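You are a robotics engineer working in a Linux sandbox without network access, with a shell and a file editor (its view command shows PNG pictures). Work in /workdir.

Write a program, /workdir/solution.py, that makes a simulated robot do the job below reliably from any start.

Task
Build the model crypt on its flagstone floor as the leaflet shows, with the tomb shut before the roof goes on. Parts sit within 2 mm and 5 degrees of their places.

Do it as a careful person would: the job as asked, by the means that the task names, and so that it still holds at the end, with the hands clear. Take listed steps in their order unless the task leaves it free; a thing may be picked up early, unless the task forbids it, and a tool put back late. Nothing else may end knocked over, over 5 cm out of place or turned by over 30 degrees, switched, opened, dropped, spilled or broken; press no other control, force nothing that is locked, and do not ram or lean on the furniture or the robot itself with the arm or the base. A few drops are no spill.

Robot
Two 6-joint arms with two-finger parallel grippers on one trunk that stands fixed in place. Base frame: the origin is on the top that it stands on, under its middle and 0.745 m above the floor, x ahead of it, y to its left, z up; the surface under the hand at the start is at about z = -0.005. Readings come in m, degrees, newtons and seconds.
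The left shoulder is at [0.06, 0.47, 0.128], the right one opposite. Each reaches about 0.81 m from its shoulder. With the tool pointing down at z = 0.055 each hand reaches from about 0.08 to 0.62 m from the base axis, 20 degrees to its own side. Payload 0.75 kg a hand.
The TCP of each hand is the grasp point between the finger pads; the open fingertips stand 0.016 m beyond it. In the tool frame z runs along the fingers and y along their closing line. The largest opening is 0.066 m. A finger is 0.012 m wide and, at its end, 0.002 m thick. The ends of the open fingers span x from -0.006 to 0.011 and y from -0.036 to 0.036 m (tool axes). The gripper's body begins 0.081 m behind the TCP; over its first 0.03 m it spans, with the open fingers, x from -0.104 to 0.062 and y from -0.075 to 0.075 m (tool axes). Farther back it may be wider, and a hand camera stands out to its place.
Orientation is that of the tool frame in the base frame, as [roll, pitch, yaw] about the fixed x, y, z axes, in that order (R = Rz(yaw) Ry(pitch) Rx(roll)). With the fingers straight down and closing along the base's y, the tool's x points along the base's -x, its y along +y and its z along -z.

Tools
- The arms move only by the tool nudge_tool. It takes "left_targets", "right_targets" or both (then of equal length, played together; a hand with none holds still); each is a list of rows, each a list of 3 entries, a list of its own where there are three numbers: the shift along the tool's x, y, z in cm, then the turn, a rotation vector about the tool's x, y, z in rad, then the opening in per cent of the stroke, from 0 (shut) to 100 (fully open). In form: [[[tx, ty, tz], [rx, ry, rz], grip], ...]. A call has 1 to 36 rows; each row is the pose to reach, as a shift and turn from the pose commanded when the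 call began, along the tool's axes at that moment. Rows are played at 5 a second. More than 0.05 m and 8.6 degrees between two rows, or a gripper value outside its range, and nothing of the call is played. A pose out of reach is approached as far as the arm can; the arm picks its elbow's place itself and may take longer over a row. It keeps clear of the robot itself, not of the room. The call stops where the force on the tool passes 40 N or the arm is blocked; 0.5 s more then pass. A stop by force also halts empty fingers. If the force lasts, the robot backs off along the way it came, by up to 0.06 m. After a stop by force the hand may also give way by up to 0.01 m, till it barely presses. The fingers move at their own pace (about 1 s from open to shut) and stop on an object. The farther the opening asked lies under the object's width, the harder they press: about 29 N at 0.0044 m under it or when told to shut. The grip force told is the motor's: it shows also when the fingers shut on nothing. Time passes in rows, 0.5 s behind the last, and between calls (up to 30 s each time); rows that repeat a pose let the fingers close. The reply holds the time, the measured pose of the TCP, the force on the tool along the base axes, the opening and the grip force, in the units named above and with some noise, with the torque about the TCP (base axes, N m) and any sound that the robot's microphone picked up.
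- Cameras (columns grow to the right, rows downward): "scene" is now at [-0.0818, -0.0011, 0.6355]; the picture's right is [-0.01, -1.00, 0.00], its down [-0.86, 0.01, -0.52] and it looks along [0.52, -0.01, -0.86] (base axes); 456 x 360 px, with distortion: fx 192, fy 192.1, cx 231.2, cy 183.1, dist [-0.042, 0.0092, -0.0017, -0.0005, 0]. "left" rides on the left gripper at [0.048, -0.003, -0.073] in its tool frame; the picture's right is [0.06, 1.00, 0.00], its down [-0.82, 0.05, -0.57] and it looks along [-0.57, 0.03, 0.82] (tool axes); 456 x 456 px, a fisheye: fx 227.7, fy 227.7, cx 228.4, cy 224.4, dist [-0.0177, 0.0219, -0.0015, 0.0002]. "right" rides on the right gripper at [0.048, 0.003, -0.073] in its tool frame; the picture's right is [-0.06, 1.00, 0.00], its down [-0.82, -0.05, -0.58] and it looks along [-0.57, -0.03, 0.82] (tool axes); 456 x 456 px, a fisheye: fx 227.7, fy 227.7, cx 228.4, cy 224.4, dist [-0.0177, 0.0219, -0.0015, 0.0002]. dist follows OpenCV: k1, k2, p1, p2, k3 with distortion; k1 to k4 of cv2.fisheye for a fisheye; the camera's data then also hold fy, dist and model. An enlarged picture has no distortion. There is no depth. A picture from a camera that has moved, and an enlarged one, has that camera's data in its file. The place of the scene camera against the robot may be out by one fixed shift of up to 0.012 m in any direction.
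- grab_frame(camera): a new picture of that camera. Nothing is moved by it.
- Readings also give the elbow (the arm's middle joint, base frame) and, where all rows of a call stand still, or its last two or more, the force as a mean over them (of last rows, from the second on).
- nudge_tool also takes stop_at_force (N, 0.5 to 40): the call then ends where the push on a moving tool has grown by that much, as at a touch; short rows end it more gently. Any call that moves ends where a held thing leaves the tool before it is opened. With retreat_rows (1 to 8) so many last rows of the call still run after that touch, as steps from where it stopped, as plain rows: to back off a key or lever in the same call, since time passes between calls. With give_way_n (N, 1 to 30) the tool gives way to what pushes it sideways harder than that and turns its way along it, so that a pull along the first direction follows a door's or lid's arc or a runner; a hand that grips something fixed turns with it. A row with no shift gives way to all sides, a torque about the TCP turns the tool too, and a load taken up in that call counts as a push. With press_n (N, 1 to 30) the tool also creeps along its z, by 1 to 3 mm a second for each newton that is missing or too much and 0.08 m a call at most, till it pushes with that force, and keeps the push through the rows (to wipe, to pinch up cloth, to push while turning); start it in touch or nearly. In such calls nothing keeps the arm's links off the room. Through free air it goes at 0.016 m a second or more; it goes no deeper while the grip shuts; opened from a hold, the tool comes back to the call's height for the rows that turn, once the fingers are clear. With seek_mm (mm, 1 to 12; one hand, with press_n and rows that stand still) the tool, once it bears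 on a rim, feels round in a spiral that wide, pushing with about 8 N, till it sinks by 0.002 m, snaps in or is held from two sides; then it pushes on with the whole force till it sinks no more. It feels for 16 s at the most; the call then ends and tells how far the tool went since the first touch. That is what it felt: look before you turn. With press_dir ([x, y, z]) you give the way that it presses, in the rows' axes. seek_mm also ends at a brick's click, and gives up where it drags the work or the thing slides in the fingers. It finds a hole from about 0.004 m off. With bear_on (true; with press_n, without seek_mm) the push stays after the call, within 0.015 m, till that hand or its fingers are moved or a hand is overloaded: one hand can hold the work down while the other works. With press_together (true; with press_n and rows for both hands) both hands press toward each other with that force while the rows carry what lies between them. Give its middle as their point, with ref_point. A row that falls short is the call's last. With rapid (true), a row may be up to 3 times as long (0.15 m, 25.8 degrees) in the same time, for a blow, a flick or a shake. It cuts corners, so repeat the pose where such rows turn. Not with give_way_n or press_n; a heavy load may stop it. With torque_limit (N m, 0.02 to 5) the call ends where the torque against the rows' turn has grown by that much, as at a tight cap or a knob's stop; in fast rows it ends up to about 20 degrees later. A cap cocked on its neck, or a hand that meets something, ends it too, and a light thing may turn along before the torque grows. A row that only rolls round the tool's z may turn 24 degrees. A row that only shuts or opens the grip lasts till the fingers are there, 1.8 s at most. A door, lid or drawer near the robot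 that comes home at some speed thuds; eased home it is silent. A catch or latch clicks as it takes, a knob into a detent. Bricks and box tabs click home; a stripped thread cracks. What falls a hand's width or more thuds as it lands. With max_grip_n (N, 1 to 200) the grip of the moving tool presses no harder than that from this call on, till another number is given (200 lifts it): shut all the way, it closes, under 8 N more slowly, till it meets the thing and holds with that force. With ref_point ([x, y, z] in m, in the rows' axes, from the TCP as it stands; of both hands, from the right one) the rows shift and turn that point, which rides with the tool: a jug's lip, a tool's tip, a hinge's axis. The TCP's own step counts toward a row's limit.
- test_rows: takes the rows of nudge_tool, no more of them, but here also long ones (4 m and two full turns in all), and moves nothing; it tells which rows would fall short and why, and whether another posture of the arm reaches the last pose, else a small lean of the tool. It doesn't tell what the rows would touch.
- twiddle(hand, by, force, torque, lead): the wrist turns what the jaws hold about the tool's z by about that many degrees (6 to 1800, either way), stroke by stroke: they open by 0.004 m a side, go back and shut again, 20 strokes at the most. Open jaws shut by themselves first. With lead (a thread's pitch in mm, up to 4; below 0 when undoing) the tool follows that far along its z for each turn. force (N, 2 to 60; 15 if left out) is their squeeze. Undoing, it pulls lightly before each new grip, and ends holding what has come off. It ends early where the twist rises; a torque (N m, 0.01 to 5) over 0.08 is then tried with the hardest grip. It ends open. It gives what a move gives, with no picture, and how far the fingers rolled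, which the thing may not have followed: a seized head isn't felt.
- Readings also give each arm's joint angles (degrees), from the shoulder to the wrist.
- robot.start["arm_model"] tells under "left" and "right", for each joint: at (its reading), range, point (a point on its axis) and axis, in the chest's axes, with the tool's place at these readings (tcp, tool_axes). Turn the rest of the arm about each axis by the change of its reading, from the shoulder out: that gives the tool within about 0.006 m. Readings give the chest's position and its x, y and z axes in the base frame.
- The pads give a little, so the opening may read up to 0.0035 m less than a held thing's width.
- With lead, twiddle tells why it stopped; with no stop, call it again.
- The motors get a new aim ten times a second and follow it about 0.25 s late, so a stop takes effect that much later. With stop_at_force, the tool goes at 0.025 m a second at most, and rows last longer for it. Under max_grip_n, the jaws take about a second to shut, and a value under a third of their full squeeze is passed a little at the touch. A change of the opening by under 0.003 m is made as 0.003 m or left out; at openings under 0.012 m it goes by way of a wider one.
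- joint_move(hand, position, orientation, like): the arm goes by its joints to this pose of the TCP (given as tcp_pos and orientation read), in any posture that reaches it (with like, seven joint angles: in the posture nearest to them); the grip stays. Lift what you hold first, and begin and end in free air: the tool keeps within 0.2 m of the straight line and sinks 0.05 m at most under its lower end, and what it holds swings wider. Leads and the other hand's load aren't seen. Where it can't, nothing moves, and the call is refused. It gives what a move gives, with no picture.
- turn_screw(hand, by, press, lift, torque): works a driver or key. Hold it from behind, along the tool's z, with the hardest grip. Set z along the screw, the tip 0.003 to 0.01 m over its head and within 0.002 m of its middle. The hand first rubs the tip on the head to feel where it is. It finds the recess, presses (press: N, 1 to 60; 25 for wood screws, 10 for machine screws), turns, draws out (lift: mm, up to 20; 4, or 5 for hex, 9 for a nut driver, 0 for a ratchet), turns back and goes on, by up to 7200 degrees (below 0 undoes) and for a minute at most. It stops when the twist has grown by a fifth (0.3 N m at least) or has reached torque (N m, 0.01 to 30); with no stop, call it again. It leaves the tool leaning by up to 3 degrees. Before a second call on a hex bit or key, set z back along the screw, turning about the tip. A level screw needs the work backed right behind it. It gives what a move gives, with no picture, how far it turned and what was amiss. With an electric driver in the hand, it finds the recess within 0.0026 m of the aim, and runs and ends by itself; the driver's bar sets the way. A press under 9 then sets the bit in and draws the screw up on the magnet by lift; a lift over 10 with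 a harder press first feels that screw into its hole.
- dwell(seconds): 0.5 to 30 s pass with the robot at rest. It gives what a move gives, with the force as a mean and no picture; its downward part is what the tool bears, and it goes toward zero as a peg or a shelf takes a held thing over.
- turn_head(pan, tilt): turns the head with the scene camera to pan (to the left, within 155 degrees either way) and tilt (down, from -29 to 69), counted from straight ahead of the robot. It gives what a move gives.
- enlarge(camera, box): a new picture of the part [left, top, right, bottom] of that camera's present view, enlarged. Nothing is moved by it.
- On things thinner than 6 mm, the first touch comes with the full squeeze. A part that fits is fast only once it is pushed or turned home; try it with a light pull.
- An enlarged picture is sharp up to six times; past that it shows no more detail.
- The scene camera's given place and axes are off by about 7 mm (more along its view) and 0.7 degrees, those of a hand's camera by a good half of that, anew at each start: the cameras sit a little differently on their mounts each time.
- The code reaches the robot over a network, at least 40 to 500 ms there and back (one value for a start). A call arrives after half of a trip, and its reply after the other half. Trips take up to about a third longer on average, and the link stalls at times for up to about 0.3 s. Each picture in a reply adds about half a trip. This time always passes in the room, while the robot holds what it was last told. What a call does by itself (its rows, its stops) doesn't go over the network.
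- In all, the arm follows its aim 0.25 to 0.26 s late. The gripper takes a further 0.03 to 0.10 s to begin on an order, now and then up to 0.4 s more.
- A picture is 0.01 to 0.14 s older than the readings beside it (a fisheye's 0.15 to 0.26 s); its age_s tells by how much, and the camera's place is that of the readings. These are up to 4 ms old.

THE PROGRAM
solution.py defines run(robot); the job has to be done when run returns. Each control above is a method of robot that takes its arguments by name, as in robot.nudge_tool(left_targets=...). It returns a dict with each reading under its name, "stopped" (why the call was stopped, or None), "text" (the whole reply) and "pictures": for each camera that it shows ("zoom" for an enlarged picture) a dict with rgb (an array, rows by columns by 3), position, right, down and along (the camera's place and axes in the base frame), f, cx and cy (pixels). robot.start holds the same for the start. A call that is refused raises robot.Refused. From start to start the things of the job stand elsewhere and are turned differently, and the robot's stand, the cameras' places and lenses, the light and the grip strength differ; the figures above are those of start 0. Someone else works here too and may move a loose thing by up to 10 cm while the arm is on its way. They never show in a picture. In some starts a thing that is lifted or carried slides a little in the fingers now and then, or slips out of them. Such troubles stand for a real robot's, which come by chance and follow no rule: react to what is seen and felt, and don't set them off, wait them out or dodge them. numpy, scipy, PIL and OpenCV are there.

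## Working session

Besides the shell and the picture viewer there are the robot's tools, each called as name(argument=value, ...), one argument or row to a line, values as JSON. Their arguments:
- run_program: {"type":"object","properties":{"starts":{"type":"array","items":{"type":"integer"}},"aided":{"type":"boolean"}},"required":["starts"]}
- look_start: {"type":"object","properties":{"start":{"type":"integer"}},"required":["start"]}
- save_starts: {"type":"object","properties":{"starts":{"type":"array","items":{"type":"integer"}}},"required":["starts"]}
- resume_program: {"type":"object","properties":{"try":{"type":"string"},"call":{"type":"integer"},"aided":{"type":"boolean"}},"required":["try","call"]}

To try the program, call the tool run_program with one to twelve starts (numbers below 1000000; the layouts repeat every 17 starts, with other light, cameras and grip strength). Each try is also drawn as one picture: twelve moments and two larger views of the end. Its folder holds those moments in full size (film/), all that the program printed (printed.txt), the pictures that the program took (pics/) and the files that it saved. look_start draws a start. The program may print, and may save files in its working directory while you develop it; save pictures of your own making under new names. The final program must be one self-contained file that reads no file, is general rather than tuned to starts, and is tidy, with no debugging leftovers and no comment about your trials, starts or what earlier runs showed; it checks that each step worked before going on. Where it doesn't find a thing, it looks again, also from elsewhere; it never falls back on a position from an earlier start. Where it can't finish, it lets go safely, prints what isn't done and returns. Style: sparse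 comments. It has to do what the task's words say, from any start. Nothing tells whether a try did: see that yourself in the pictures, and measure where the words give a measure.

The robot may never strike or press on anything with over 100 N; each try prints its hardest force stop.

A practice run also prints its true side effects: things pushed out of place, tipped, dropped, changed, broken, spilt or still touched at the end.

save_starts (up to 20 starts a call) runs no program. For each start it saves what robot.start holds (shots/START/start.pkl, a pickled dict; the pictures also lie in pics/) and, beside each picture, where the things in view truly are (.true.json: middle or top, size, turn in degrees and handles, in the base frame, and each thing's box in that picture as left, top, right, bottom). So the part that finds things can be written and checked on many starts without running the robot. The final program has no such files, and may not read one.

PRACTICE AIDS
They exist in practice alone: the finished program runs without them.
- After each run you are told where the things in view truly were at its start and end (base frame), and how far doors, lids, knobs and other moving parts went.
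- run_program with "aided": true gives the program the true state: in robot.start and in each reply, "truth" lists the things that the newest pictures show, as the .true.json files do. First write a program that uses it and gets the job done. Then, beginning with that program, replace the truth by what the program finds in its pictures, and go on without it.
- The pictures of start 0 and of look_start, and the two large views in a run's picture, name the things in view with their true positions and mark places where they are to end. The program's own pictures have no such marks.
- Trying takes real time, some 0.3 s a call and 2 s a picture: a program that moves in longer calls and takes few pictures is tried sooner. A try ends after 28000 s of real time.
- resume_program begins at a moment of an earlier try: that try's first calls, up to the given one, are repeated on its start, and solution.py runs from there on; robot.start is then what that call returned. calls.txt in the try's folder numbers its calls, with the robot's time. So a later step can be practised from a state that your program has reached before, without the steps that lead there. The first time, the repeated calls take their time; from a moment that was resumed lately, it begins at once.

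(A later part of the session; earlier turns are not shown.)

```bash
cd /workdir; ls -R runs/003_start15 | head -60; cat runs/003_start15/calls.txt; head -c 2500 runs/003_start15/printed.txt; python3 -c "
import pickle,numpy as np,cv2,glob
o=pickle.load(open(glob.glob('runs/003_start15/**/o.pkl',recursive=True)[0],'rb'))
ims=[cv2.resize(p['rgb'],None,fx=2,fy=2,interpolation=cv2.INTER_CUBIC) for p in o]
cv2.imwrite('pics/a.png',np.hstack(ims[:2])[...,::-1])
cv2.imwrite('pics/b.png',np.hstack([np.vstack(ims[2:4]),np.vstack(ims[4:6])])[...,::-1])
"
```

```text
runs/003_start15:
calls.txt
film
film.png
o.pkl
pics
printed.txt
solution.py

runs/003_start15/film:
00_0s.png
01_0s.png
02_0s.png
03_1s.png
04_1s.png
05_1s.png
06_1s.png
07_1s.png
08_1s.png
09_3s.png
10_3s.png
11_3s.png

runs/003_start15/pics:
000_left.json
000_left.png
000_right.json
000_right.png
000_scene.json
000_scene.png
002_scene.json
002_scene.png
003_zoom.json
003_zoom.png
004_zoom.json
004_zoom.png
005_zoom.json
005_zoom.png
006_zoom.json
006_zoom.png
007_zoom.json
007_zoom.png
1 1.2 s turn_head
2 1.4 s grab_frame
3 1.6 s enlarge
4 1.9 s enlarge
5 2.1 s enlarge
6 2.3 s enlarge
7 2.6 s enlarge
clock: 1.2
left_tcp_pos: [0.3939, 0.4716, 0.2017]
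left_orientation: [-179.9, -1.3, -179.5]
left_ft_force: [-1.6, -0.2, -1.3]
left_torque: [0.05, -0.05, 0.04]
left_gripper_width: 0.066
left_gripper_force: 0.0
left_joint angles: [-0.3, -3.7, 0.0, 99.4, 0.1, 85.7, 0.1]
left_elbow: [0.0999, 0.47, 0.4311]
right_tcp_pos: [0.3939, -0.4702, 0.2016]
right_orientation: [-179.8, -1.2, -179.7]
right_ft_force: [-2.1, 0.5, -0.6]
right_torque: [0.06, -0.04, 0.05]
right_gripper_width: 0.066
right_gripper_force: 0.0
right_joint angles: [0.1, -3.8, 0.0, 99.5, -0.2, 85.5, -0.3]
right_elbow: [0.1, -0.4702, 0.4309]
chest position: [-0.0, -0.0001, 0.128]
chest axes: [[1.0, 0.0, 0.0], [0.0, 1.0, 0.0], [0.0, 0.0, 1.0]]
head pan, tilt: [-8.0, 45.0]
taken
2.96 times; it has an f, cx and cy of its own {'position': array([-0.0653, -0.0133,  0.6568]), 'right': array([-0.1387, -0.9903,  0.    ]), 'down': array([-0.7001,  0.098 , -0.7073]), 'along': array([ 0.7004, -0.0981, -0.7069]), 'f': 622.0, 'cx': 161.7, 'cy': 263.9, 'age_s': 0.02, 'rgb': (360, 456, 3)}
[{'name': 'crypt floor', 'centre': [0.333, -0.102, 0.014], 'size': [0.22, 0.15, 0.016], 'yaw': -8.0, 'tilt': 0, 'foot_top_z': [0.006, 0.022]}, {'name': 'crypt pillar', 'centre': [0.136, 0.103, 0.007], 'size': [0.02, 0.02, 0.07], 'yaw': 146.0, 'tilt': 90, 'foot_top_z': [-0.003, 0.017]}, {'name': 'crypt pillar', 'centre': [0.267, 0.014, 0.041], 'size': [0.02, 0.02, 0.07], 'yaw': -95.0, 'tilt': 0, 'foot_top_z': [0.006, 0.077]}, {'name': 'crypt pillar', 'centre': [0.132, 0.054, 0.007], 'size': [0.02, 0.02, 0.07], 'yaw': -44.0, 'tilt': 90, 'foot_top_z': [-0.003, 0.017]}, {'name': 'crypt pillar', 'centre': [0.194, -0.005, 0.041], 'size': [0.02, 0.02, 0.07], 'yaw': -104.0, 'tilt': 0, 'foot_top_z': [0.006, 0.077]}, {'name': 'crypt pillar', 'centre': [0.165, 0.16, 0.032], 'size': [0.02, 0.02, 0.07], 'yaw':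 77.0, 'tilt': 0, 'foot_top_z': [-0.003, 0.068]}, {'name': 'crypt pillar', 'centre': [0.132, -0.163, 0.007], 'size': [0.02, 0.02, 0.07], 'yaw': 115.0, 'tilt': 90, 'foot_top_z': [-0.003, 0.017]}, {'name': 'plain wall', 'centre': [0.46, 0.138, 0.039], 'size': [0.067, 0.01, 0.054], 'yaw': -92.0, 'tilt': 0, 'foot_top_z': [0.012, 0.066]}, {'name': 'window wall', 'centre': [0.314, -0.287, 0.039], 'size': [0.067, 0.01, 0.054], 'yaw': -92.0, 'tilt': 0, 'foot_top_z': [0.012, 0.066]}, {'name': 'window wall', 'centre': [0.41, 0.14, 0.039], 'size': [0.067, 0.01, 0.054], 'yaw': -92.0, 'tilt': 0, 'foot_top_z': [0.012, 0.066]}, {'name': 'plain wall', 'cen
```

View /workdir/pics/a.png

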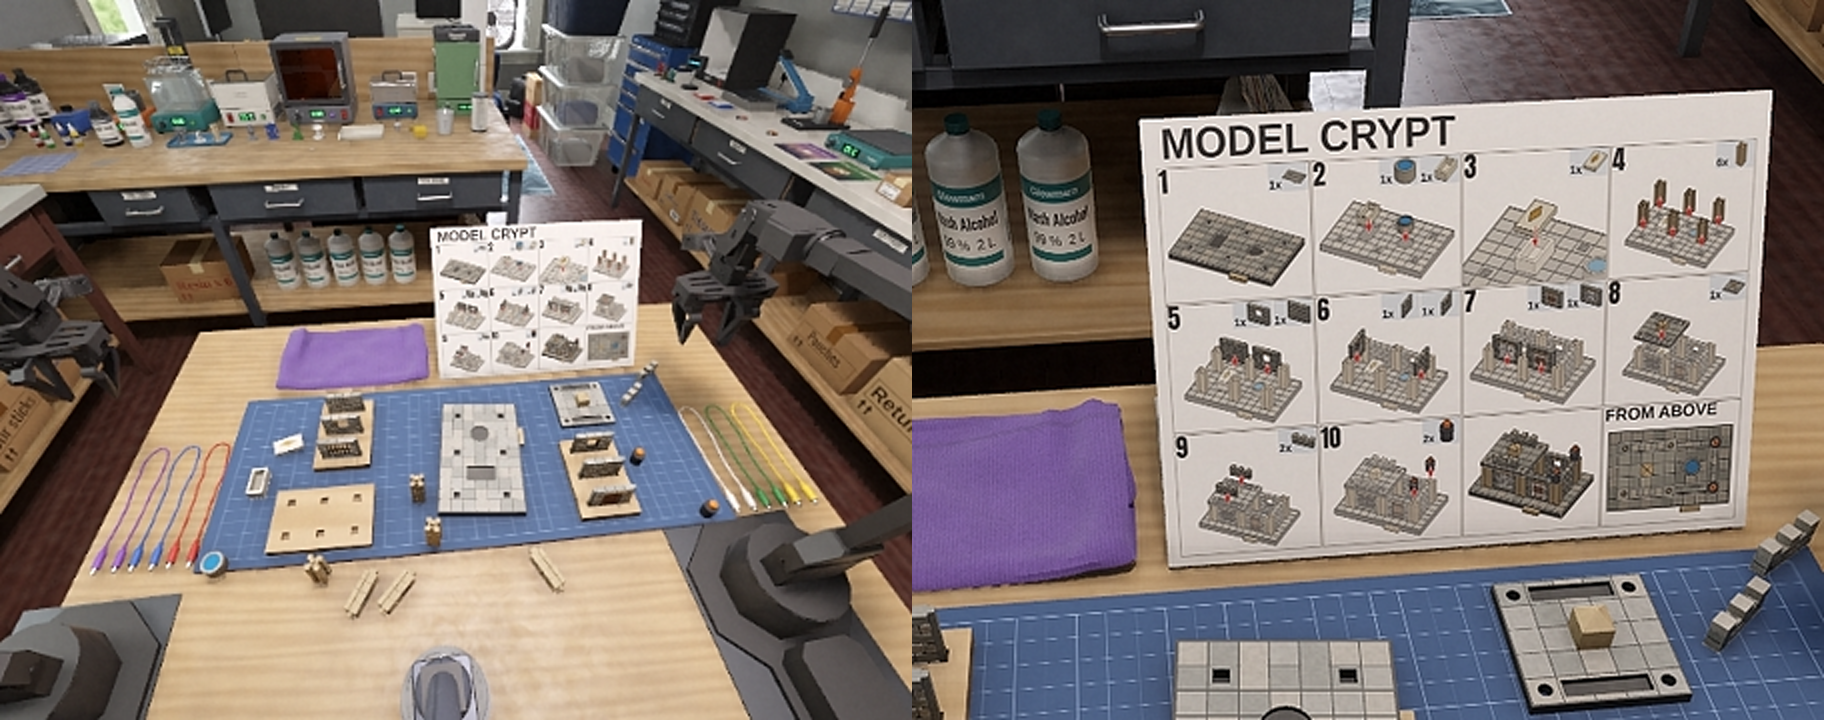

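View /workdir/pics/b.png

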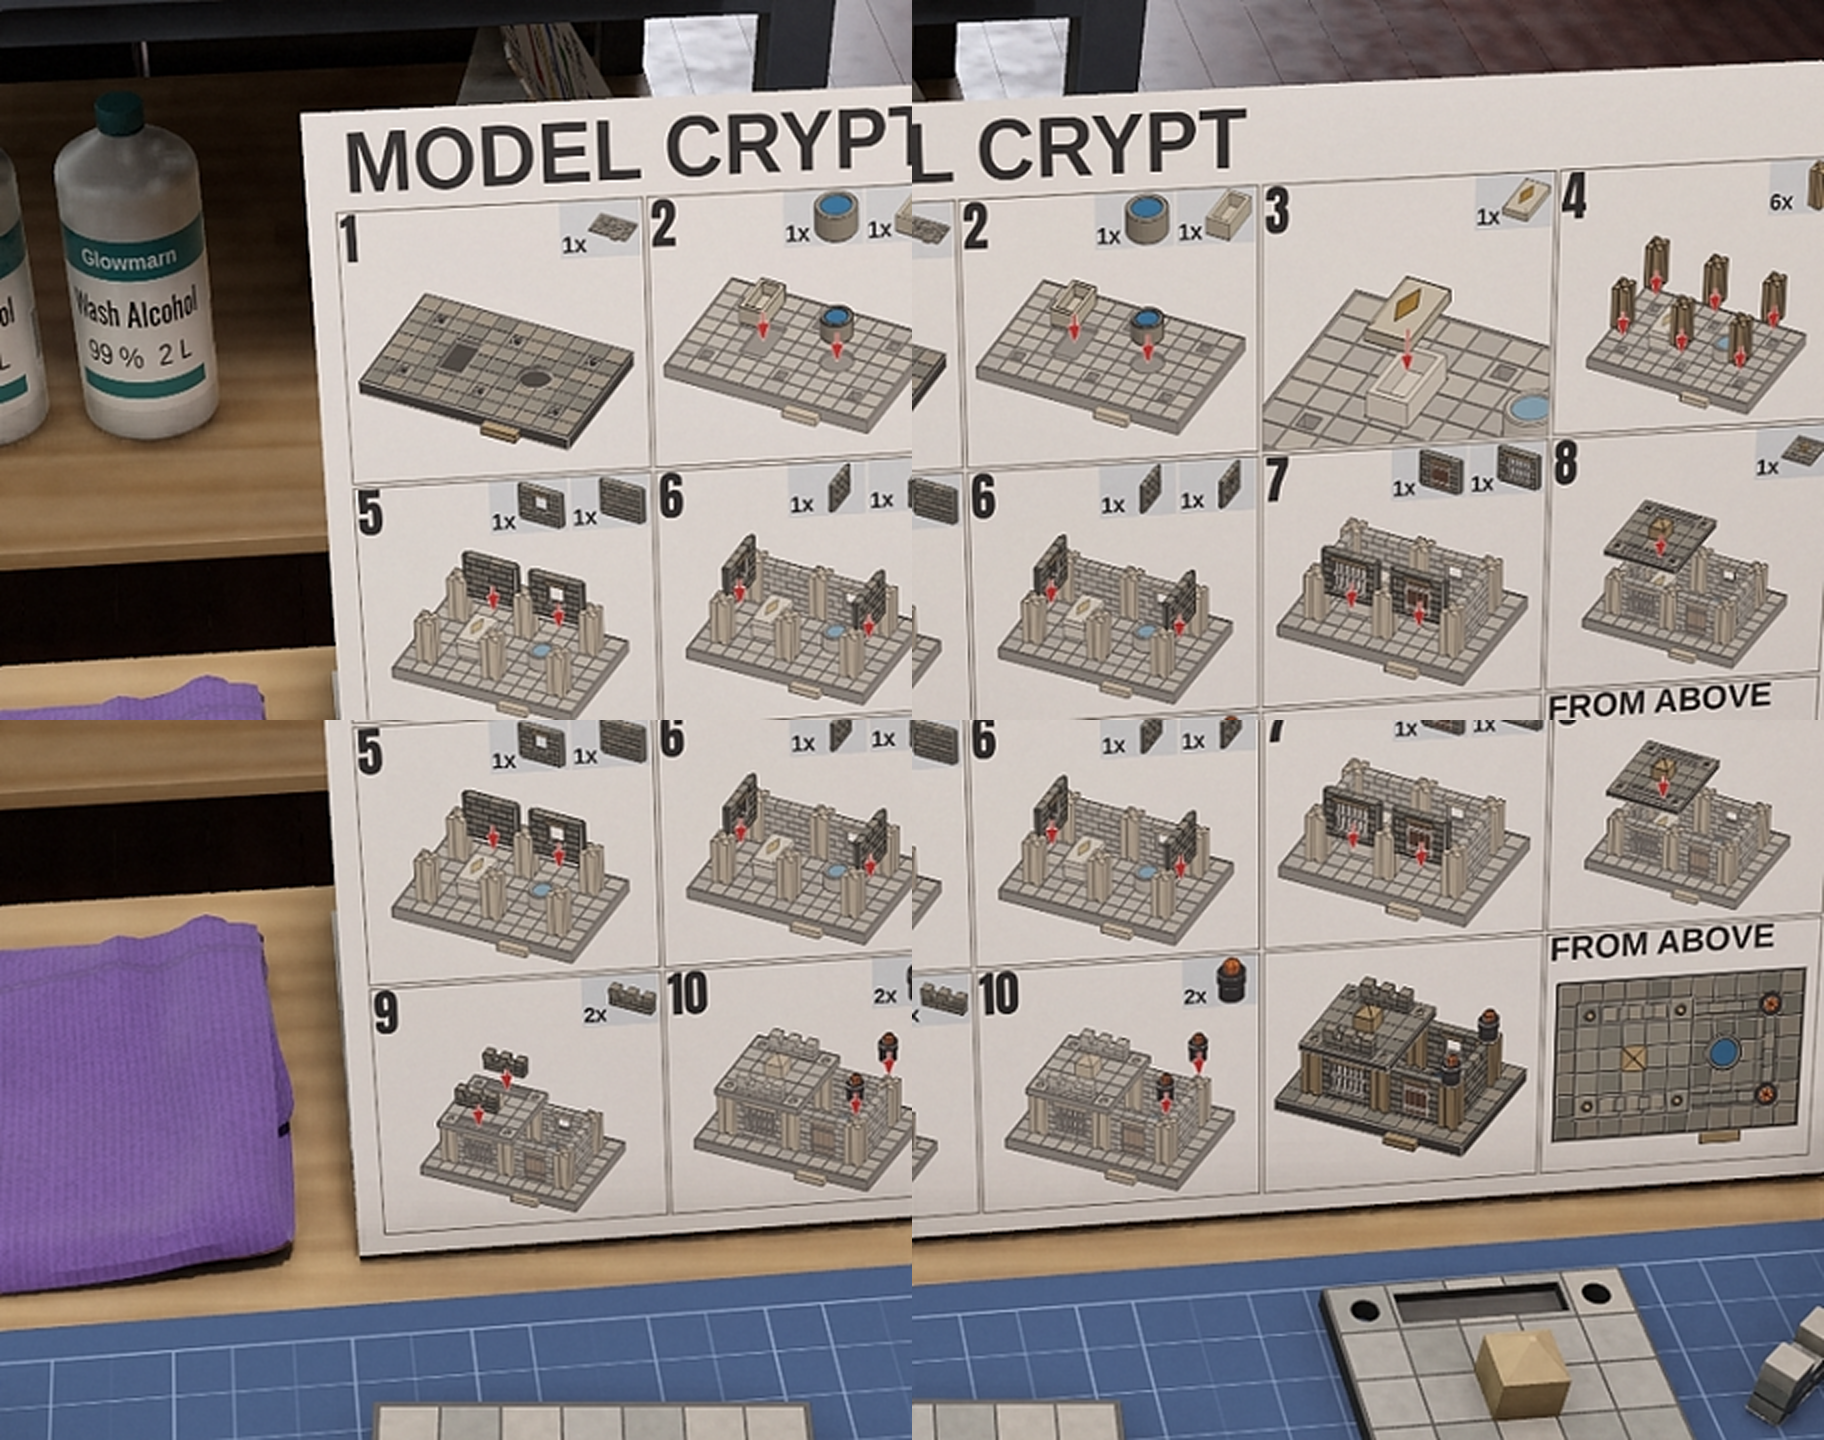

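View /workdir/runs/003_start15/film.png

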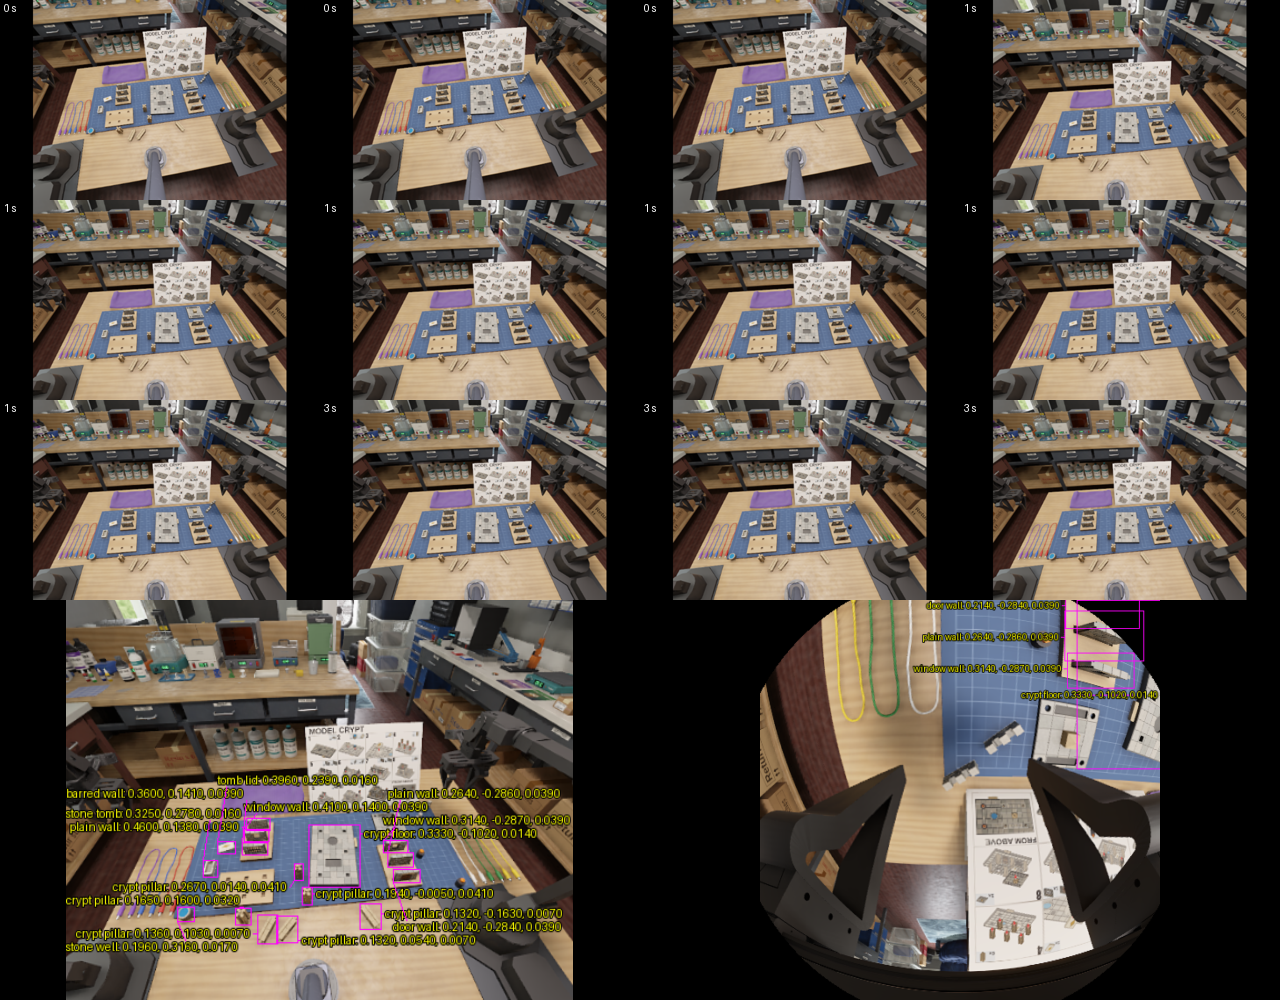

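```bash
cd /workdir; pip list 2>/dev/null | head -40; which gcc g++ cc; cat > solution.py <<'E'
import numpy as np, pickle, time, os
from scipy.spatial.transform import Rotation as Ro
def run(robot):
    out=[]
    print(os.cpu_count(), os.getcwd())
    def R(r,h): return Ro.from_euler('xyz',r[h+'_orientation'],degrees=True).as_matrix()
    def look(h,P,d,yaw,tilt,zooms=(2,)):
        Rt=(Ro.from_euler('z',yaw,degrees=True)*Ro.from_euler('y',-tilt,degrees=True)).as_matrix()@np.diag([-1,1,-1.])
        cam=np.array([0.048,0,-0.073]); v=np.array([-0.3,0,0.95]); v/=np.linalg.norm(v)
        p=np.array(P)-Rt@(cam+v*d)
        t=time.time()
        try: r=robot.joint_move(hand=h,position=p.tolist(),orientation=Ro.from_matrix(Rt).as_euler('xyz',degrees=True).tolist())
        except robot.Refused as e:
            print('refused',e); return
        print('jm',time.time()-t,p.round(4),r[h+'_tcp_pos'],np.degrees(Ro.from_matrix(R(r,h)@Rt.T).as_rotvec()).round(1),r[h+'_joint angles'],r[h+'_ft_force'],r['stopped'],r['clock'])
        robot.dwell(seconds=0.5)
        t=time.time()
        g=robot.grab_frame(camera=h); out.append(g['pictures'][h])
        for z in zooms:
            w=228/z
            g=robot.enlarge(camera=h,box=[int(228-w),int(max(160-w,0)),int(228+w),int(max(160-w,0)+2*w)]); out.append(g['pictures']['zoom'])
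        print(time.time()-t,g['text'],list(g.keys()),{k:v for k,v in out[-1].items() if k!='rgb'})
    t=time.time()
    r=robot.nudge_tool(left_targets=[[[0,0,0],[0,0,0],100]])
    print(time.time()-t,r['text'],list(r['pictures'].keys()),list(r.keys()))
    look('left',[0.325,0.278,0.016],0.2,0,0,(4,))
    look('left',[0.396,0.239,0.016],0.2,0,25,(4,))
    look('left',[0.36,0.141,0.04],0.19,0,25,(3,))
    look('left',[0.196,0.316,0.017],0.2,-45,20,(4,))
    look('left',[0.165,0.16,0.032],0.18,-70,30,(3,))
    look('left',[0.134,0.08,0.007],0.2,-70,0,(3,))
    look('left',[0.267,0.014,0.041],0.18,-70,45,(3,))
    look('left',[0.25,0.25,0.01],0.3,-70,0,(2,))
    look('right',[0.48,-0.4,0.02],0.2,20,10,(3,))
    look('right',[0.45,-0.28,0.02],0.2,20,10,(2.5,))
    look('right',[0.333,-0.102,0.02],0.25,50,0,(1.7,))
    look('right',[0.214,-0.284,0.04],0.2,10,30,(3,))
    look('right',[0.30,-0.35,0.02],0.2,20,20,(3,))
    pickle.dump(out,open('o.pkl','wb'))
E
```

```text
which: no gcc in (/usr/local/sbin:/usr/local/bin:/usr/sbin:/usr/bin:/sbin:/bin)
which: no g++ in (/usr/local/sbin:/usr/local/bin:/usr/sbin:/usr/bin:/sbin:/bin)
which: no cc in (/usr/local/sbin:/usr/local/bin:/usr/sbin:/usr/bin:/sbin:/bin)
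```

run_program(
  starts=[15],
)

```text
start 15: the program ran to its end; ended at 44 s after 53 calls; force stops 0; side effects: none; picture: runs/004_start15/film.png
truly, at the start (base frame, m): crypt floor middle [0.333, -0.102, 0.014], turned -8.0 degrees; crypt pillar middle [0.136, 0.103, 0.007], turned 146.0 degrees; crypt pillar middle [0.267, 0.014, 0.041], turned -95.0 degrees; crypt pillar middle [0.132, 0.054, 0.007], turned -44.0 degrees; crypt pillar middle [0.194, -0.005, 0.041], turned -104.0 degrees; crypt pillar middle [0.165, 0.16, 0.032], turned 77.0 degrees; crypt pillar middle [0.132, -0.163, 0.007], turned 115.0 degrees; plain wall middle [0.46, 0.138, 0.039], turned -92.0 degrees; window wall middle [0.314, -0.287, 0.039], turned -92.0 degrees; window wall middle [0.41, 0.14, 0.039], turned -92.0 degrees; plain wall middle [0.264, -0.286, 0.039], turned -92.0 degrees; barred wall middle [0.36, 0.141, 0.039], turned -92.0 degrees; door wall middle [0.214, -0.284, 0.039], turned -92.0 degrees; stone tomb middle [0.325, 0.278, 0.016], turned -92.0 degrees; tomb lid middle [0.396, 0.239, 0.016], turned -165.0 degrees; stone well middle [0.196, 0.316, 0.017], turned -19.0 degrees
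truly, at the end (base frame, m): crypt floor middle [0.333, -0.102, 0.014], turned -8.0 degrees; crypt pillar middle [0.136, 0.103, 0.007], turned 146.0 degrees; crypt pillar middle [0.267, 0.014, 0.041], turned -95.0 degrees; crypt pillar middle [0.132, 0.054, 0.007], turned -44.0 degrees; crypt pillar middle [0.194, -0.005, 0.041], turned -104.0 degrees; crypt pillar middle [0.165, 0.16, 0.032], turned 77.0 degrees; crypt pillar middle [0.132, -0.163, 0.007], turned 115.0 degrees; plain wall middle [0.46, 0.138, 0.039], turned -92.0 degrees; window wall middle [0.314, -0.287, 0.039], turned -92.0 degrees; window wall middle [0.41, 0.14, 0.039], turned -92.0 degrees; plain wall middle [0.264, -0.286, 0.039], turned -92.0 degrees; barred wall middle [0.36, 0.141, 0.039], turned -92.0 degrees; door wall middle [0.214, -0.284, 0.039], turned -92.0 degrees; stone tomb middle [0.325, 0.278, 0.016], turned -92.0 degrees; tomb lid middle [0.396, 0.239, 0.016], turned -165.0 degrees; stone well middle [0.196, 0.316, 0.017], turned -19.0 degrees
 cx and cy of its own ['stopped', 'text', '2.48 times; it has an f, cx and cy of its own', 'pictures'] {'position': array([ 0.3925, -0.4299,  0.1955]), 'right': array([-0.2768,  0.9608,  0.014 ]), 'down': array([0.6893, 0.1885, 0.6995]), 'along': array([ 0.6696,  0.2033, -0.7144]), 'f': 564.6, 'cx': 229.1, 'cy': 423.6, 'age_s': 0.175}
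jm 0.8635451793670654 [ 0.4195 -0.2911  0.1338] [0.4149, -0.2949, 0.1256] [-0.5  1.4 -0.1] [26.8, 4.6, 0.0, 104.7, -1.2, 62.3, 7.3] [-3.3, -1.6, -1.9] None 31.9
1.0776236057281494 1.93 times; it has an f, cx and cy of its own ['stopped', 'text', '1.93 times; it has an f, cx and cy of its own', 'pictures'] {'position': array([ 0.3593, -0.3113,  0.1905]), 'right': array([-0.2827,  0.9592,  0.0081]), 'down': array([0.6959, 0.1992, 0.69  ]), 'along': array([ 0.6602,  0.2007, -0.7238]), 'f': 440.2, 'cx': 230.3, 'cy': 395.4, 'age_s': 0.163}
jm 1.171034812927246 [ 0.3155 -0.1229  0.1854] [0.3138, -0.1268, 0.1771] [-1.   0.6 -0.3] [53.6, 14.3, 0.0, 80.8, -0.1, 86.0, 3.9] [-4.1, -5.6, -2.2] None 34.9
1.2059924602508545 1.03 times; it has an f, cx and cy of its own ['stopped', 'text', '1.03 times; it has an f, cx and cy of its own', 'pictures'] {'position': array([ 0.2814, -0.159 ,  0.2505]), 'right': array([-0.7224,  0.6914, -0.0033]), 'down': array([0.5718, 0.6002, 0.5593]), 'along': array([ 0.3888,  0.4021, -0.829 ]), 'f': 233.6, 'cx': 230.0, 'cy': 354.9, 'age_s': 0.154}
jm 1.6929445266723633 [ 0.1456 -0.2961  0.1358] [0.1456, -0.2967, 0.134] [-0.8  0.5 -0.3] [94.2, -35.1, 0.0, 144.5, -31.2, 71.1, 94.7] [0.3, 3.5, 1.4] None 38.6
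1.2582285404205322 2.48 times; it has an f, cx and cy of its own ['stopped', 'text', '2.48 times; it has an f, cx and cy of its own', 'pictures'] {'position': array([ 0.069 , -0.3061,  0.173 ]), 'right': array([-0.1183,  0.9928,  0.0195]), 'down': array([0.4281, 0.0333, 0.9031]), 'along': array([ 0.8959,  0.1153, -0.4289]), 'f': 564.6, 'cx': 229.1, 'cy': 423.6, 'age_s': 0.182}
jm 1.6238348484039307 [ 0.2514 -0.3677  0.1264] [0.2491, -0.3676, 0.1237] [-0.4  0.9  0.1] [32.1, -37.4, 0.0, 144.9, -4.9, 54.1, 14.2] [1.8, 3.2, 1.2] None 42.3
1.1562743186950684 2.48 times; it has an f, cx and cy of its own ['stopped', 'text', '2.48 times; it has an f, cx and cy of its own', 'pictures'] {'position': array([ 0.1834, -0.3878,  0.1767]), 'right': array([-0.2906,  0.9566,  0.0203]), 'down': array([0.5661, 0.1548, 0.8096]), 'along': array([ 0.7715,  0.2467, -0.5865]), 'f': 564.6, 'cx': 229.1, 'cy': 423.6, 'age_s': 0.183}
```

```bash
cd /workdir; cut -c1-200 runs/004_start15/printed.txt | grep -v "times;" | head -50; cat > mont.py <<'E'
import sys,glob,cv2,numpy as np
def mont(ims,cols,out,s=1):
    h=max(i.shape[0] for i in ims); w=max(i.shape[1] for i in ims)
    ims=[cv2.copyMakeBorder(i,0,h-i.shape[0],0,w-i.shape[1],cv2.BORDER_CONSTANT) for i in ims]
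    while len(ims)%cols: ims.append(ims[0]*0)
    m=np.vstack([np.hstack(ims[r:r+cols]) for r in range(0,len(ims),cols)])
    if s!=1: m=cv2.resize(m,None,fx=s,fy=s,interpolation=cv2.INTER_CUBIC if s>1 else cv2.INTER_AREA)
    cv2.imwrite(out,m)
if __name__=='__main__':
    ims=[]
    for f in sys.argv[3:]:
        i=cv2.imread(f); cv2.putText(i,f.split('/')[-1][:-4],(2,12),0,0.45,(0,255,0),1); ims.append(i)
    mont(ims,int(sys.argv[1]),'/workdir/pics/a.png',float(sys.argv[2]))
E
python3 mont.py 4 1 runs/004_start15/pics/*zoom.png; python3 -c "help('modules')" 2>/dev/null | tr -s ' \n' ' ' | grep -o -E "\b(numba|torch|sklearn|matplotlib|skimage|pyflakes)\b"
```

```text
2 /workdir/runs/004_start15
0.5221004486083984 clock: 0.8
left_tcp_pos: [0.3939, 0.4716, 0.2017]
left_orientation: [-179.9, -1.3, -179.5]
left_ft_force: [-1.6, -0.2, -1.3]
left_mean force: [-1.56, 0.0, -0.41]
left_torque: [0.05, -0.07, 0.03]
left_gripper_width: 0.066
left_gripper_force: 0.0
left_joint angles: [-0.3, -3.7, 0.0, 99.4, 0.1, 85.7, 0.1]
left_elbow: [0.0999, 0.47, 0.4311]
right_tcp_pos: [0.3939, -0.4702, 0.2016]
right_orientation: [-179.8, -1.2, -179.7]
right_ft_force: [-1.2, 0.3, -0.2]
right_mean force: [-1.29, 0.31, -0.62]
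right_torque: [0.03, -0.06, 0.0]
right_gripper_width: 0.066
right_gripper_force: 0.2
right_joint angles: [0.1, -3.8, 0.0, 99.5, -0.2, 85.5, -0.3]
right_elbow: [0.1, -0.4702, 0.4309]
left joints allow a turn about the tool's z of: [170.0, -170.0]
chest position: [-0.0, -0.0001, 0.128]
chest axes: [[1.0, 0.0, 0.0], [0.0, 1.0, 0.0], [0.0, 0.0, 1.0]]
head pan, tilt: [-11.8, 56.7] [] ['stopped', 'text', 'clock', 'left_tcp_pos', 'left_orientation', 'left_ft_force', 'left_mean force', 'left_torque', 'left_gripper_width', 'left_gripper_force', 'left_j
jm 1.1454453468322754 [0.3128 0.278  0.1337] [0.3137, 0.2802, 0.127] [0.6 1.2 0.1] [36.7, -3.7, 0.0, 114.1, 0.3, 71.0, 36.7] [4.3, -2.6, 0.3] None 2.4
jm 0.966076135635376 [0.3352 0.239  0.1175] [0.3347, 0.2416, 0.1099] [1.1 1.3 0.2] [50.1, -4.3, 0.0, 121.9, -24.5, 50.3, 63.8] [3.2, -4.0, -0.9] None 5.4
jm 0.8728361129760742 [0.3059 0.141  0.1342] [0.3037, 0.1462, 0.126] [ 1.2  1.  -0.2] [63.6, 5.4, 0.0, 106.7, -25.4, 60.3, 74.3] [-2.1, 4.2, -0.8] None 8.2
jm 1.4714021682739258 [0.1594 0.3526 0.1234] [0.159, 0.3527, 0.1224] [ 0.1  0.1 -0. ] [53.7, -54.9, 0.0, 152.3, -3.3, 63.1, 9.6] [0.0, -2.3, 2.4] None 11.8
jm 1.0601882934570312 [0.1463 0.2114 0.1143] [0.1454, 0.2187, 0.1073] [1.5 0.2 0.2] [72.4, -29.9, 0.0, 146.6, -2.8, 34.9, 4.4] [0.0, 3.2, -1.2] None 14.8
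jm 1.2498044967651367 [0.1298 0.0915 0.1247] [0.1317, 0.0969, 0.1174] [ 1.3 -0.1 -0.1] [79.3, 8.1, 0.0, 101.2, -0.3, 72.0, 9.2] [-0.4, 5.9, -1.7] None 18.3
jm 1.4402470588684082 [0.2416 0.0837 0.1064] [0.2378, 0.084, 0.0963] [ 1.3  1.  -0.4] [62.6, -0.9, 0.0, 129.6, 34.5, 10.0, -39.5] [1.8, -4.9, -0.3] None 22.0
jm 1.7453176975250244 [0.2355 0.2898 0.2231] [0.2325, 0.2899, 0.2141] [ 0.9  1.4 -0.5] [45.9, -19.6, 0.0, 112.8, 0.4, 88.4, -24.6] [-0.7, 0.2, -2.8] None 26.0
jm 0.9771873950958252 [ 0.4495 -0.4111  0.1338] [0.4488, -0.4135, 0.1321] [-0.1  0.8 -0.6] [7.2, 3.3, 0.0, 105.1, 2.4, 62.7, -13.2] [0.4, 0.9, 2.7] None 29.1
jm 0.8635451793670654 [ 0.4195 -0.2911  0.1338] [0.4149, -0.2949, 0.1256] [-0.5  1.4 -0.1] [26.8, 4.6, 0.0, 104.7, -1.2, 62.3, 7.3] [-3.3, -1.6, -1.9] None 31.9
jm 1.171034812927246 [ 0.3155 -0.1229  0.1854] [0.3138, -0.1268, 0.1771] [-1.   0.6 -0.3] [53.6, 14.3, 0.0, 80.8, -0.1, 86.0, 3.9] [-4.1, -5.6, -2.2] None 34.9
jm 1.6929445266723633 [ 0.1456 -0.2961  0.1358] [0.1456, -0.2967, 0.134] [-0.8  0.5 -0.3] [94.2, -35.1, 0.0, 144.5, -31.2, 71.1, 94.7] [0.3, 3.5, 1.4] None 38.6
jm 1.6238348484039307 [ 0.2514 -0.3677  0.1264] [0.2491, -0.3676, 0.1237] [-0.4  0.9  0.1] [32.1, -37.4, 0.0, 144.9, -4.9, 54.1, 14.2] [1.8, 3.2, 1.2] None 42.3
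```

View /workdir/pics/a.png

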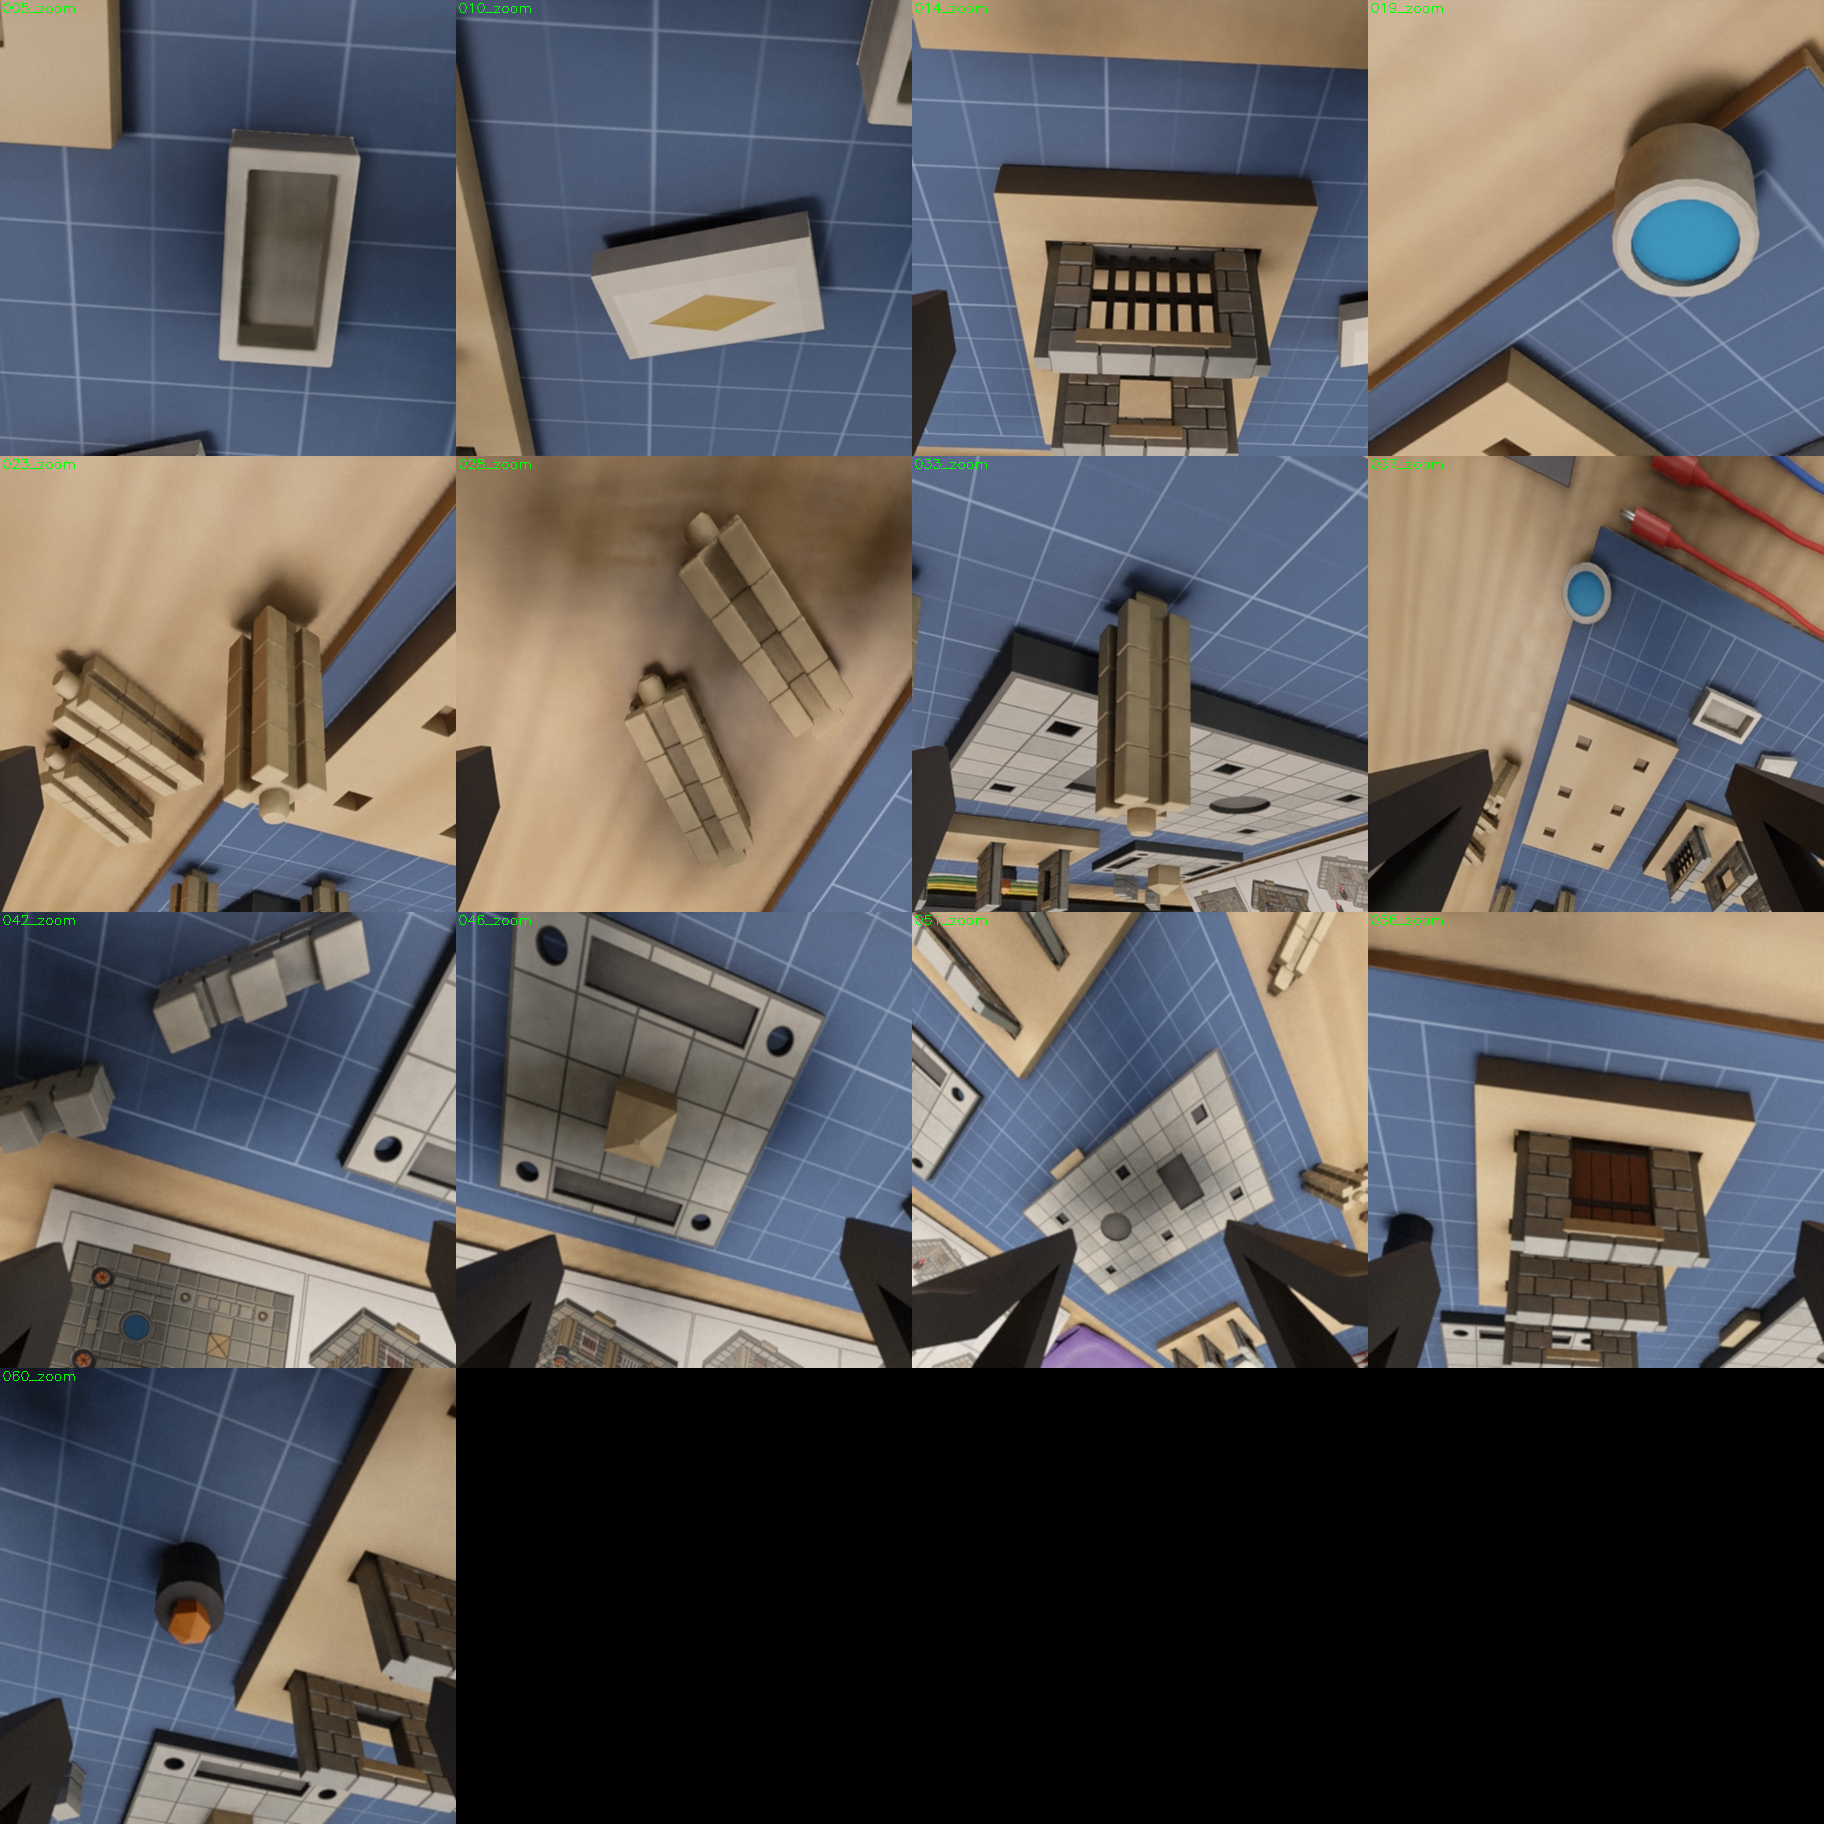

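```bash
mkdir -p /workdir/src /workdir/dev; cd /workdir; mv mont.py dev/
cat > src/a_geom.py <<'E'
import itertools
import math

import cv2
import numpy as np
from scipy.spatial.transform import Rotation

MM = 1e-3
DEG = math.pi / 180
EX, EY, EZ = np.eye(3)


# ---------------------------------------------------------------- geometry

def rot(v):
    return cv2.Rodrigues(np.asarray(v, float))[0]


def rotvec(R):
    w = np.array([R[2, 1] - R[1, 2], R[0, 2] - R[2, 0], R[1, 0] - R[0, 1]]) / 2
    s, c = math.sqrt(w @ w), (R[0, 0] + R[1, 1] + R[2, 2] - 1) / 2
    if c < -0.99:
        return Rotation.from_matrix(R).as_rotvec()
    return w * (math.atan2(s, c) / s) if s > 1e-12 else w


def rx(a):
    c, s = math.cos(a), math.sin(a)
    return np.array([[1, 0, 0], [0, c, -s], [0, s, c]])


def ry(a):
    c, s = math.cos(a), math.sin(a)
    return np.array([[c, 0, s], [0, 1, 0], [-s, 0, c]])


def rz(a):
    c, s = math.cos(a), math.sin(a)
    return np.array([[c, -s, 0], [s, c, 0], [0, 0, 1]])


def pose(p=(0, 0, 0), R=None):
    T = np.eye(4)
    T[:3, 3] = p
    if R is not None:
        T[:3, :3] = R
    return T


def inv(T):
    return pose(-T[:3, :3].T @ T[:3, 3], T[:3, :3].T)


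def apply(T, pts):
    return np.asarray(pts) @ T[:3, :3].T + T[:3, 3]


def norm(v):
    return np.sqrt(np.sum(np.square(v), axis=-1))


def unit(v):
    return np.asarray(v) / np.maximum(norm(v), 1e-12)[..., None]


def shifted(T, d):
    return pose(T[:3, 3] + d, T[:3, :3])


def moved(T, d):
    """T shifted by d[:3] and turned about its own origin by d[3:], both in outer axes."""
    return pose(T[:3, 3] + d[:3], rot(d[3:]) @ T[:3, :3])


def delta(A, B):
    """The d for which moved(A, d) is B."""
    return np.r_[B[:3, 3] - A[:3, 3], rotvec(B[:3, :3] @ A[:3, :3].T)]


def blend(A, B, t):
    return moved(A, t * delta(A, B))


def wrap(a):
    return (a + math.pi) % (2 * math.pi) - math.pi


def yaw_of(T):
    return math.atan2(T[1, 0], T[0, 0])


# ---------------------------------------------------------------- kinematics

SHOULDER = {"left": np.array([0.06, 0.47, 0.128]), "right": np.array([0.06, -0.47, 0.128])}
UPPER, FORE, HAND = math.hypot(0.05955, 0.3), 0.3, 0.1997
CRANK = math.atan2(0.05955, 0.3)


def chain(side, q):
    """Elbow, wrist and tool pose at the six joint angles q."""
    R = rz(q[0])
    elbow = SHOULDER[side] + UPPER * (R @ ry(q[1] + CRANK))[:, 2]
    R = R @ ry(q[1] + q[2])
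    wrist = elbow + FORE * R[:, 2]
    R = R @ rz(q[3]) @ ry(q[4]) @ rz(q[5])
    return elbow, wrist, pose(wrist + HAND * R[:, 2], R)


def fk(side, q):
    return chain(side, q)[2]


def ik(side, T):
    w = T[:3, 3] - HAND * T[:3, 2] - SHOULDER[side]
    c = (w @ w - UPPER ** 2 - FORE ** 2) / (2 * UPPER * FORE)
    if abs(c) >= 1:
        return None
    bend = math.acos(c)
    lean = math.atan2(math.hypot(w[0], w[1]), w[2]) - math.atan2(FORE * math.sin(bend), UPPER + FORE * c)
    waist = math.atan2(w[1], w[0])
    M = (rz(waist) @ ry(lean + bend)).T @ T[:3, :3]
    return np.array([waist, lean - CRANK, bend + CRANK, math.atan2(M[1, 2], M[0, 2]),
                     math.acos(max(-1.0, min(1.0, M[2, 2]))), math.atan2(M[2, 1], -M[2, 0])])


def jacobian(side, q):
    elbow, wrist, T = chain(side, q)
    across = rz(q[0])[:, 1]
    fore = rz(q[0]) @ ry(q[1] + q[2])
    axes = np.array([EZ, across, across, fore[:, 2], (fore @ rz(q[3]))[:, 1], T[:3, 2]])
    points = np.array([SHOULDER[side], SHOULDER[side], elbow, wrist, wrist, wrist])
    return np.c_[np.cross(axes, T[:3, 3] - points), axes].T
E
cat > dev/exp1.py <<'E'
import pickle,time
def run(robot):
    h='right'; log=[]
    def rd(r): return pose(r[h+'_tcp_pos'],Rotation.from_euler('xyz',r[h+'_orientation'],degrees=True).as_matrix())
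    for P,yaw,tilt,pics in (([0.33,-0.12,0.12],50,0,True),([0.45,0.0,0.13],50,25,False)):
        T=pose(P,rz(yaw*DEG)@ry((180-tilt)*DEG))
        r=robot.joint_move(hand=h,position=list(P),orientation=Rotation.from_matrix(T[:3,:3]).as_euler('xyz',degrees=True).tolist())
        cmd=T; q0=ik(h,T)
        for k in range(4):
            print('dwell',r['clock'],((ik(h,rd(r))-q0)/DEG).round(2),r[h+'_tcp_pos'],r[h+'_joint angles'],(ik(h,rd(r))/DEG).round(2)); r=robot.dwell(seconds=[0.5,1,5,1][k])
        for j in range(6):
            for n,a in enumerate([0.5,1,1.5,2,2.1,2.2,2,1.7,1.4,1.1,0.8,0.5,0,-1,-2,-1.7,-1.4,-1.1,-0.8,-0.4,0]):
                q=q0.copy(); q[j]+=a*DEG
                N=fk(h,q); D=inv(cmd)@N
                r=robot.nudge_tool(right_targets=[[(D[:3,3]*100).tolist(),rotvec(D[:3,:3]).tolist(),100]]*2); cmd=N
                e=dict(j=j,a=a,qc=q,q=ik(h,rd(r)),r=r)
                if pics and n in (1,5,8,11,14,17,20): e['pic']=robot.enlarge(camera=h,box=[110,30,346,266])['pictures']['zoom']
                log.append(e)
    pickle.dump(log,open('o.pkl','wb'))
    print('\n'*3)
E
cat src/a_geom.py dev/exp1.py > solution.py
```

```text
(no output)
```

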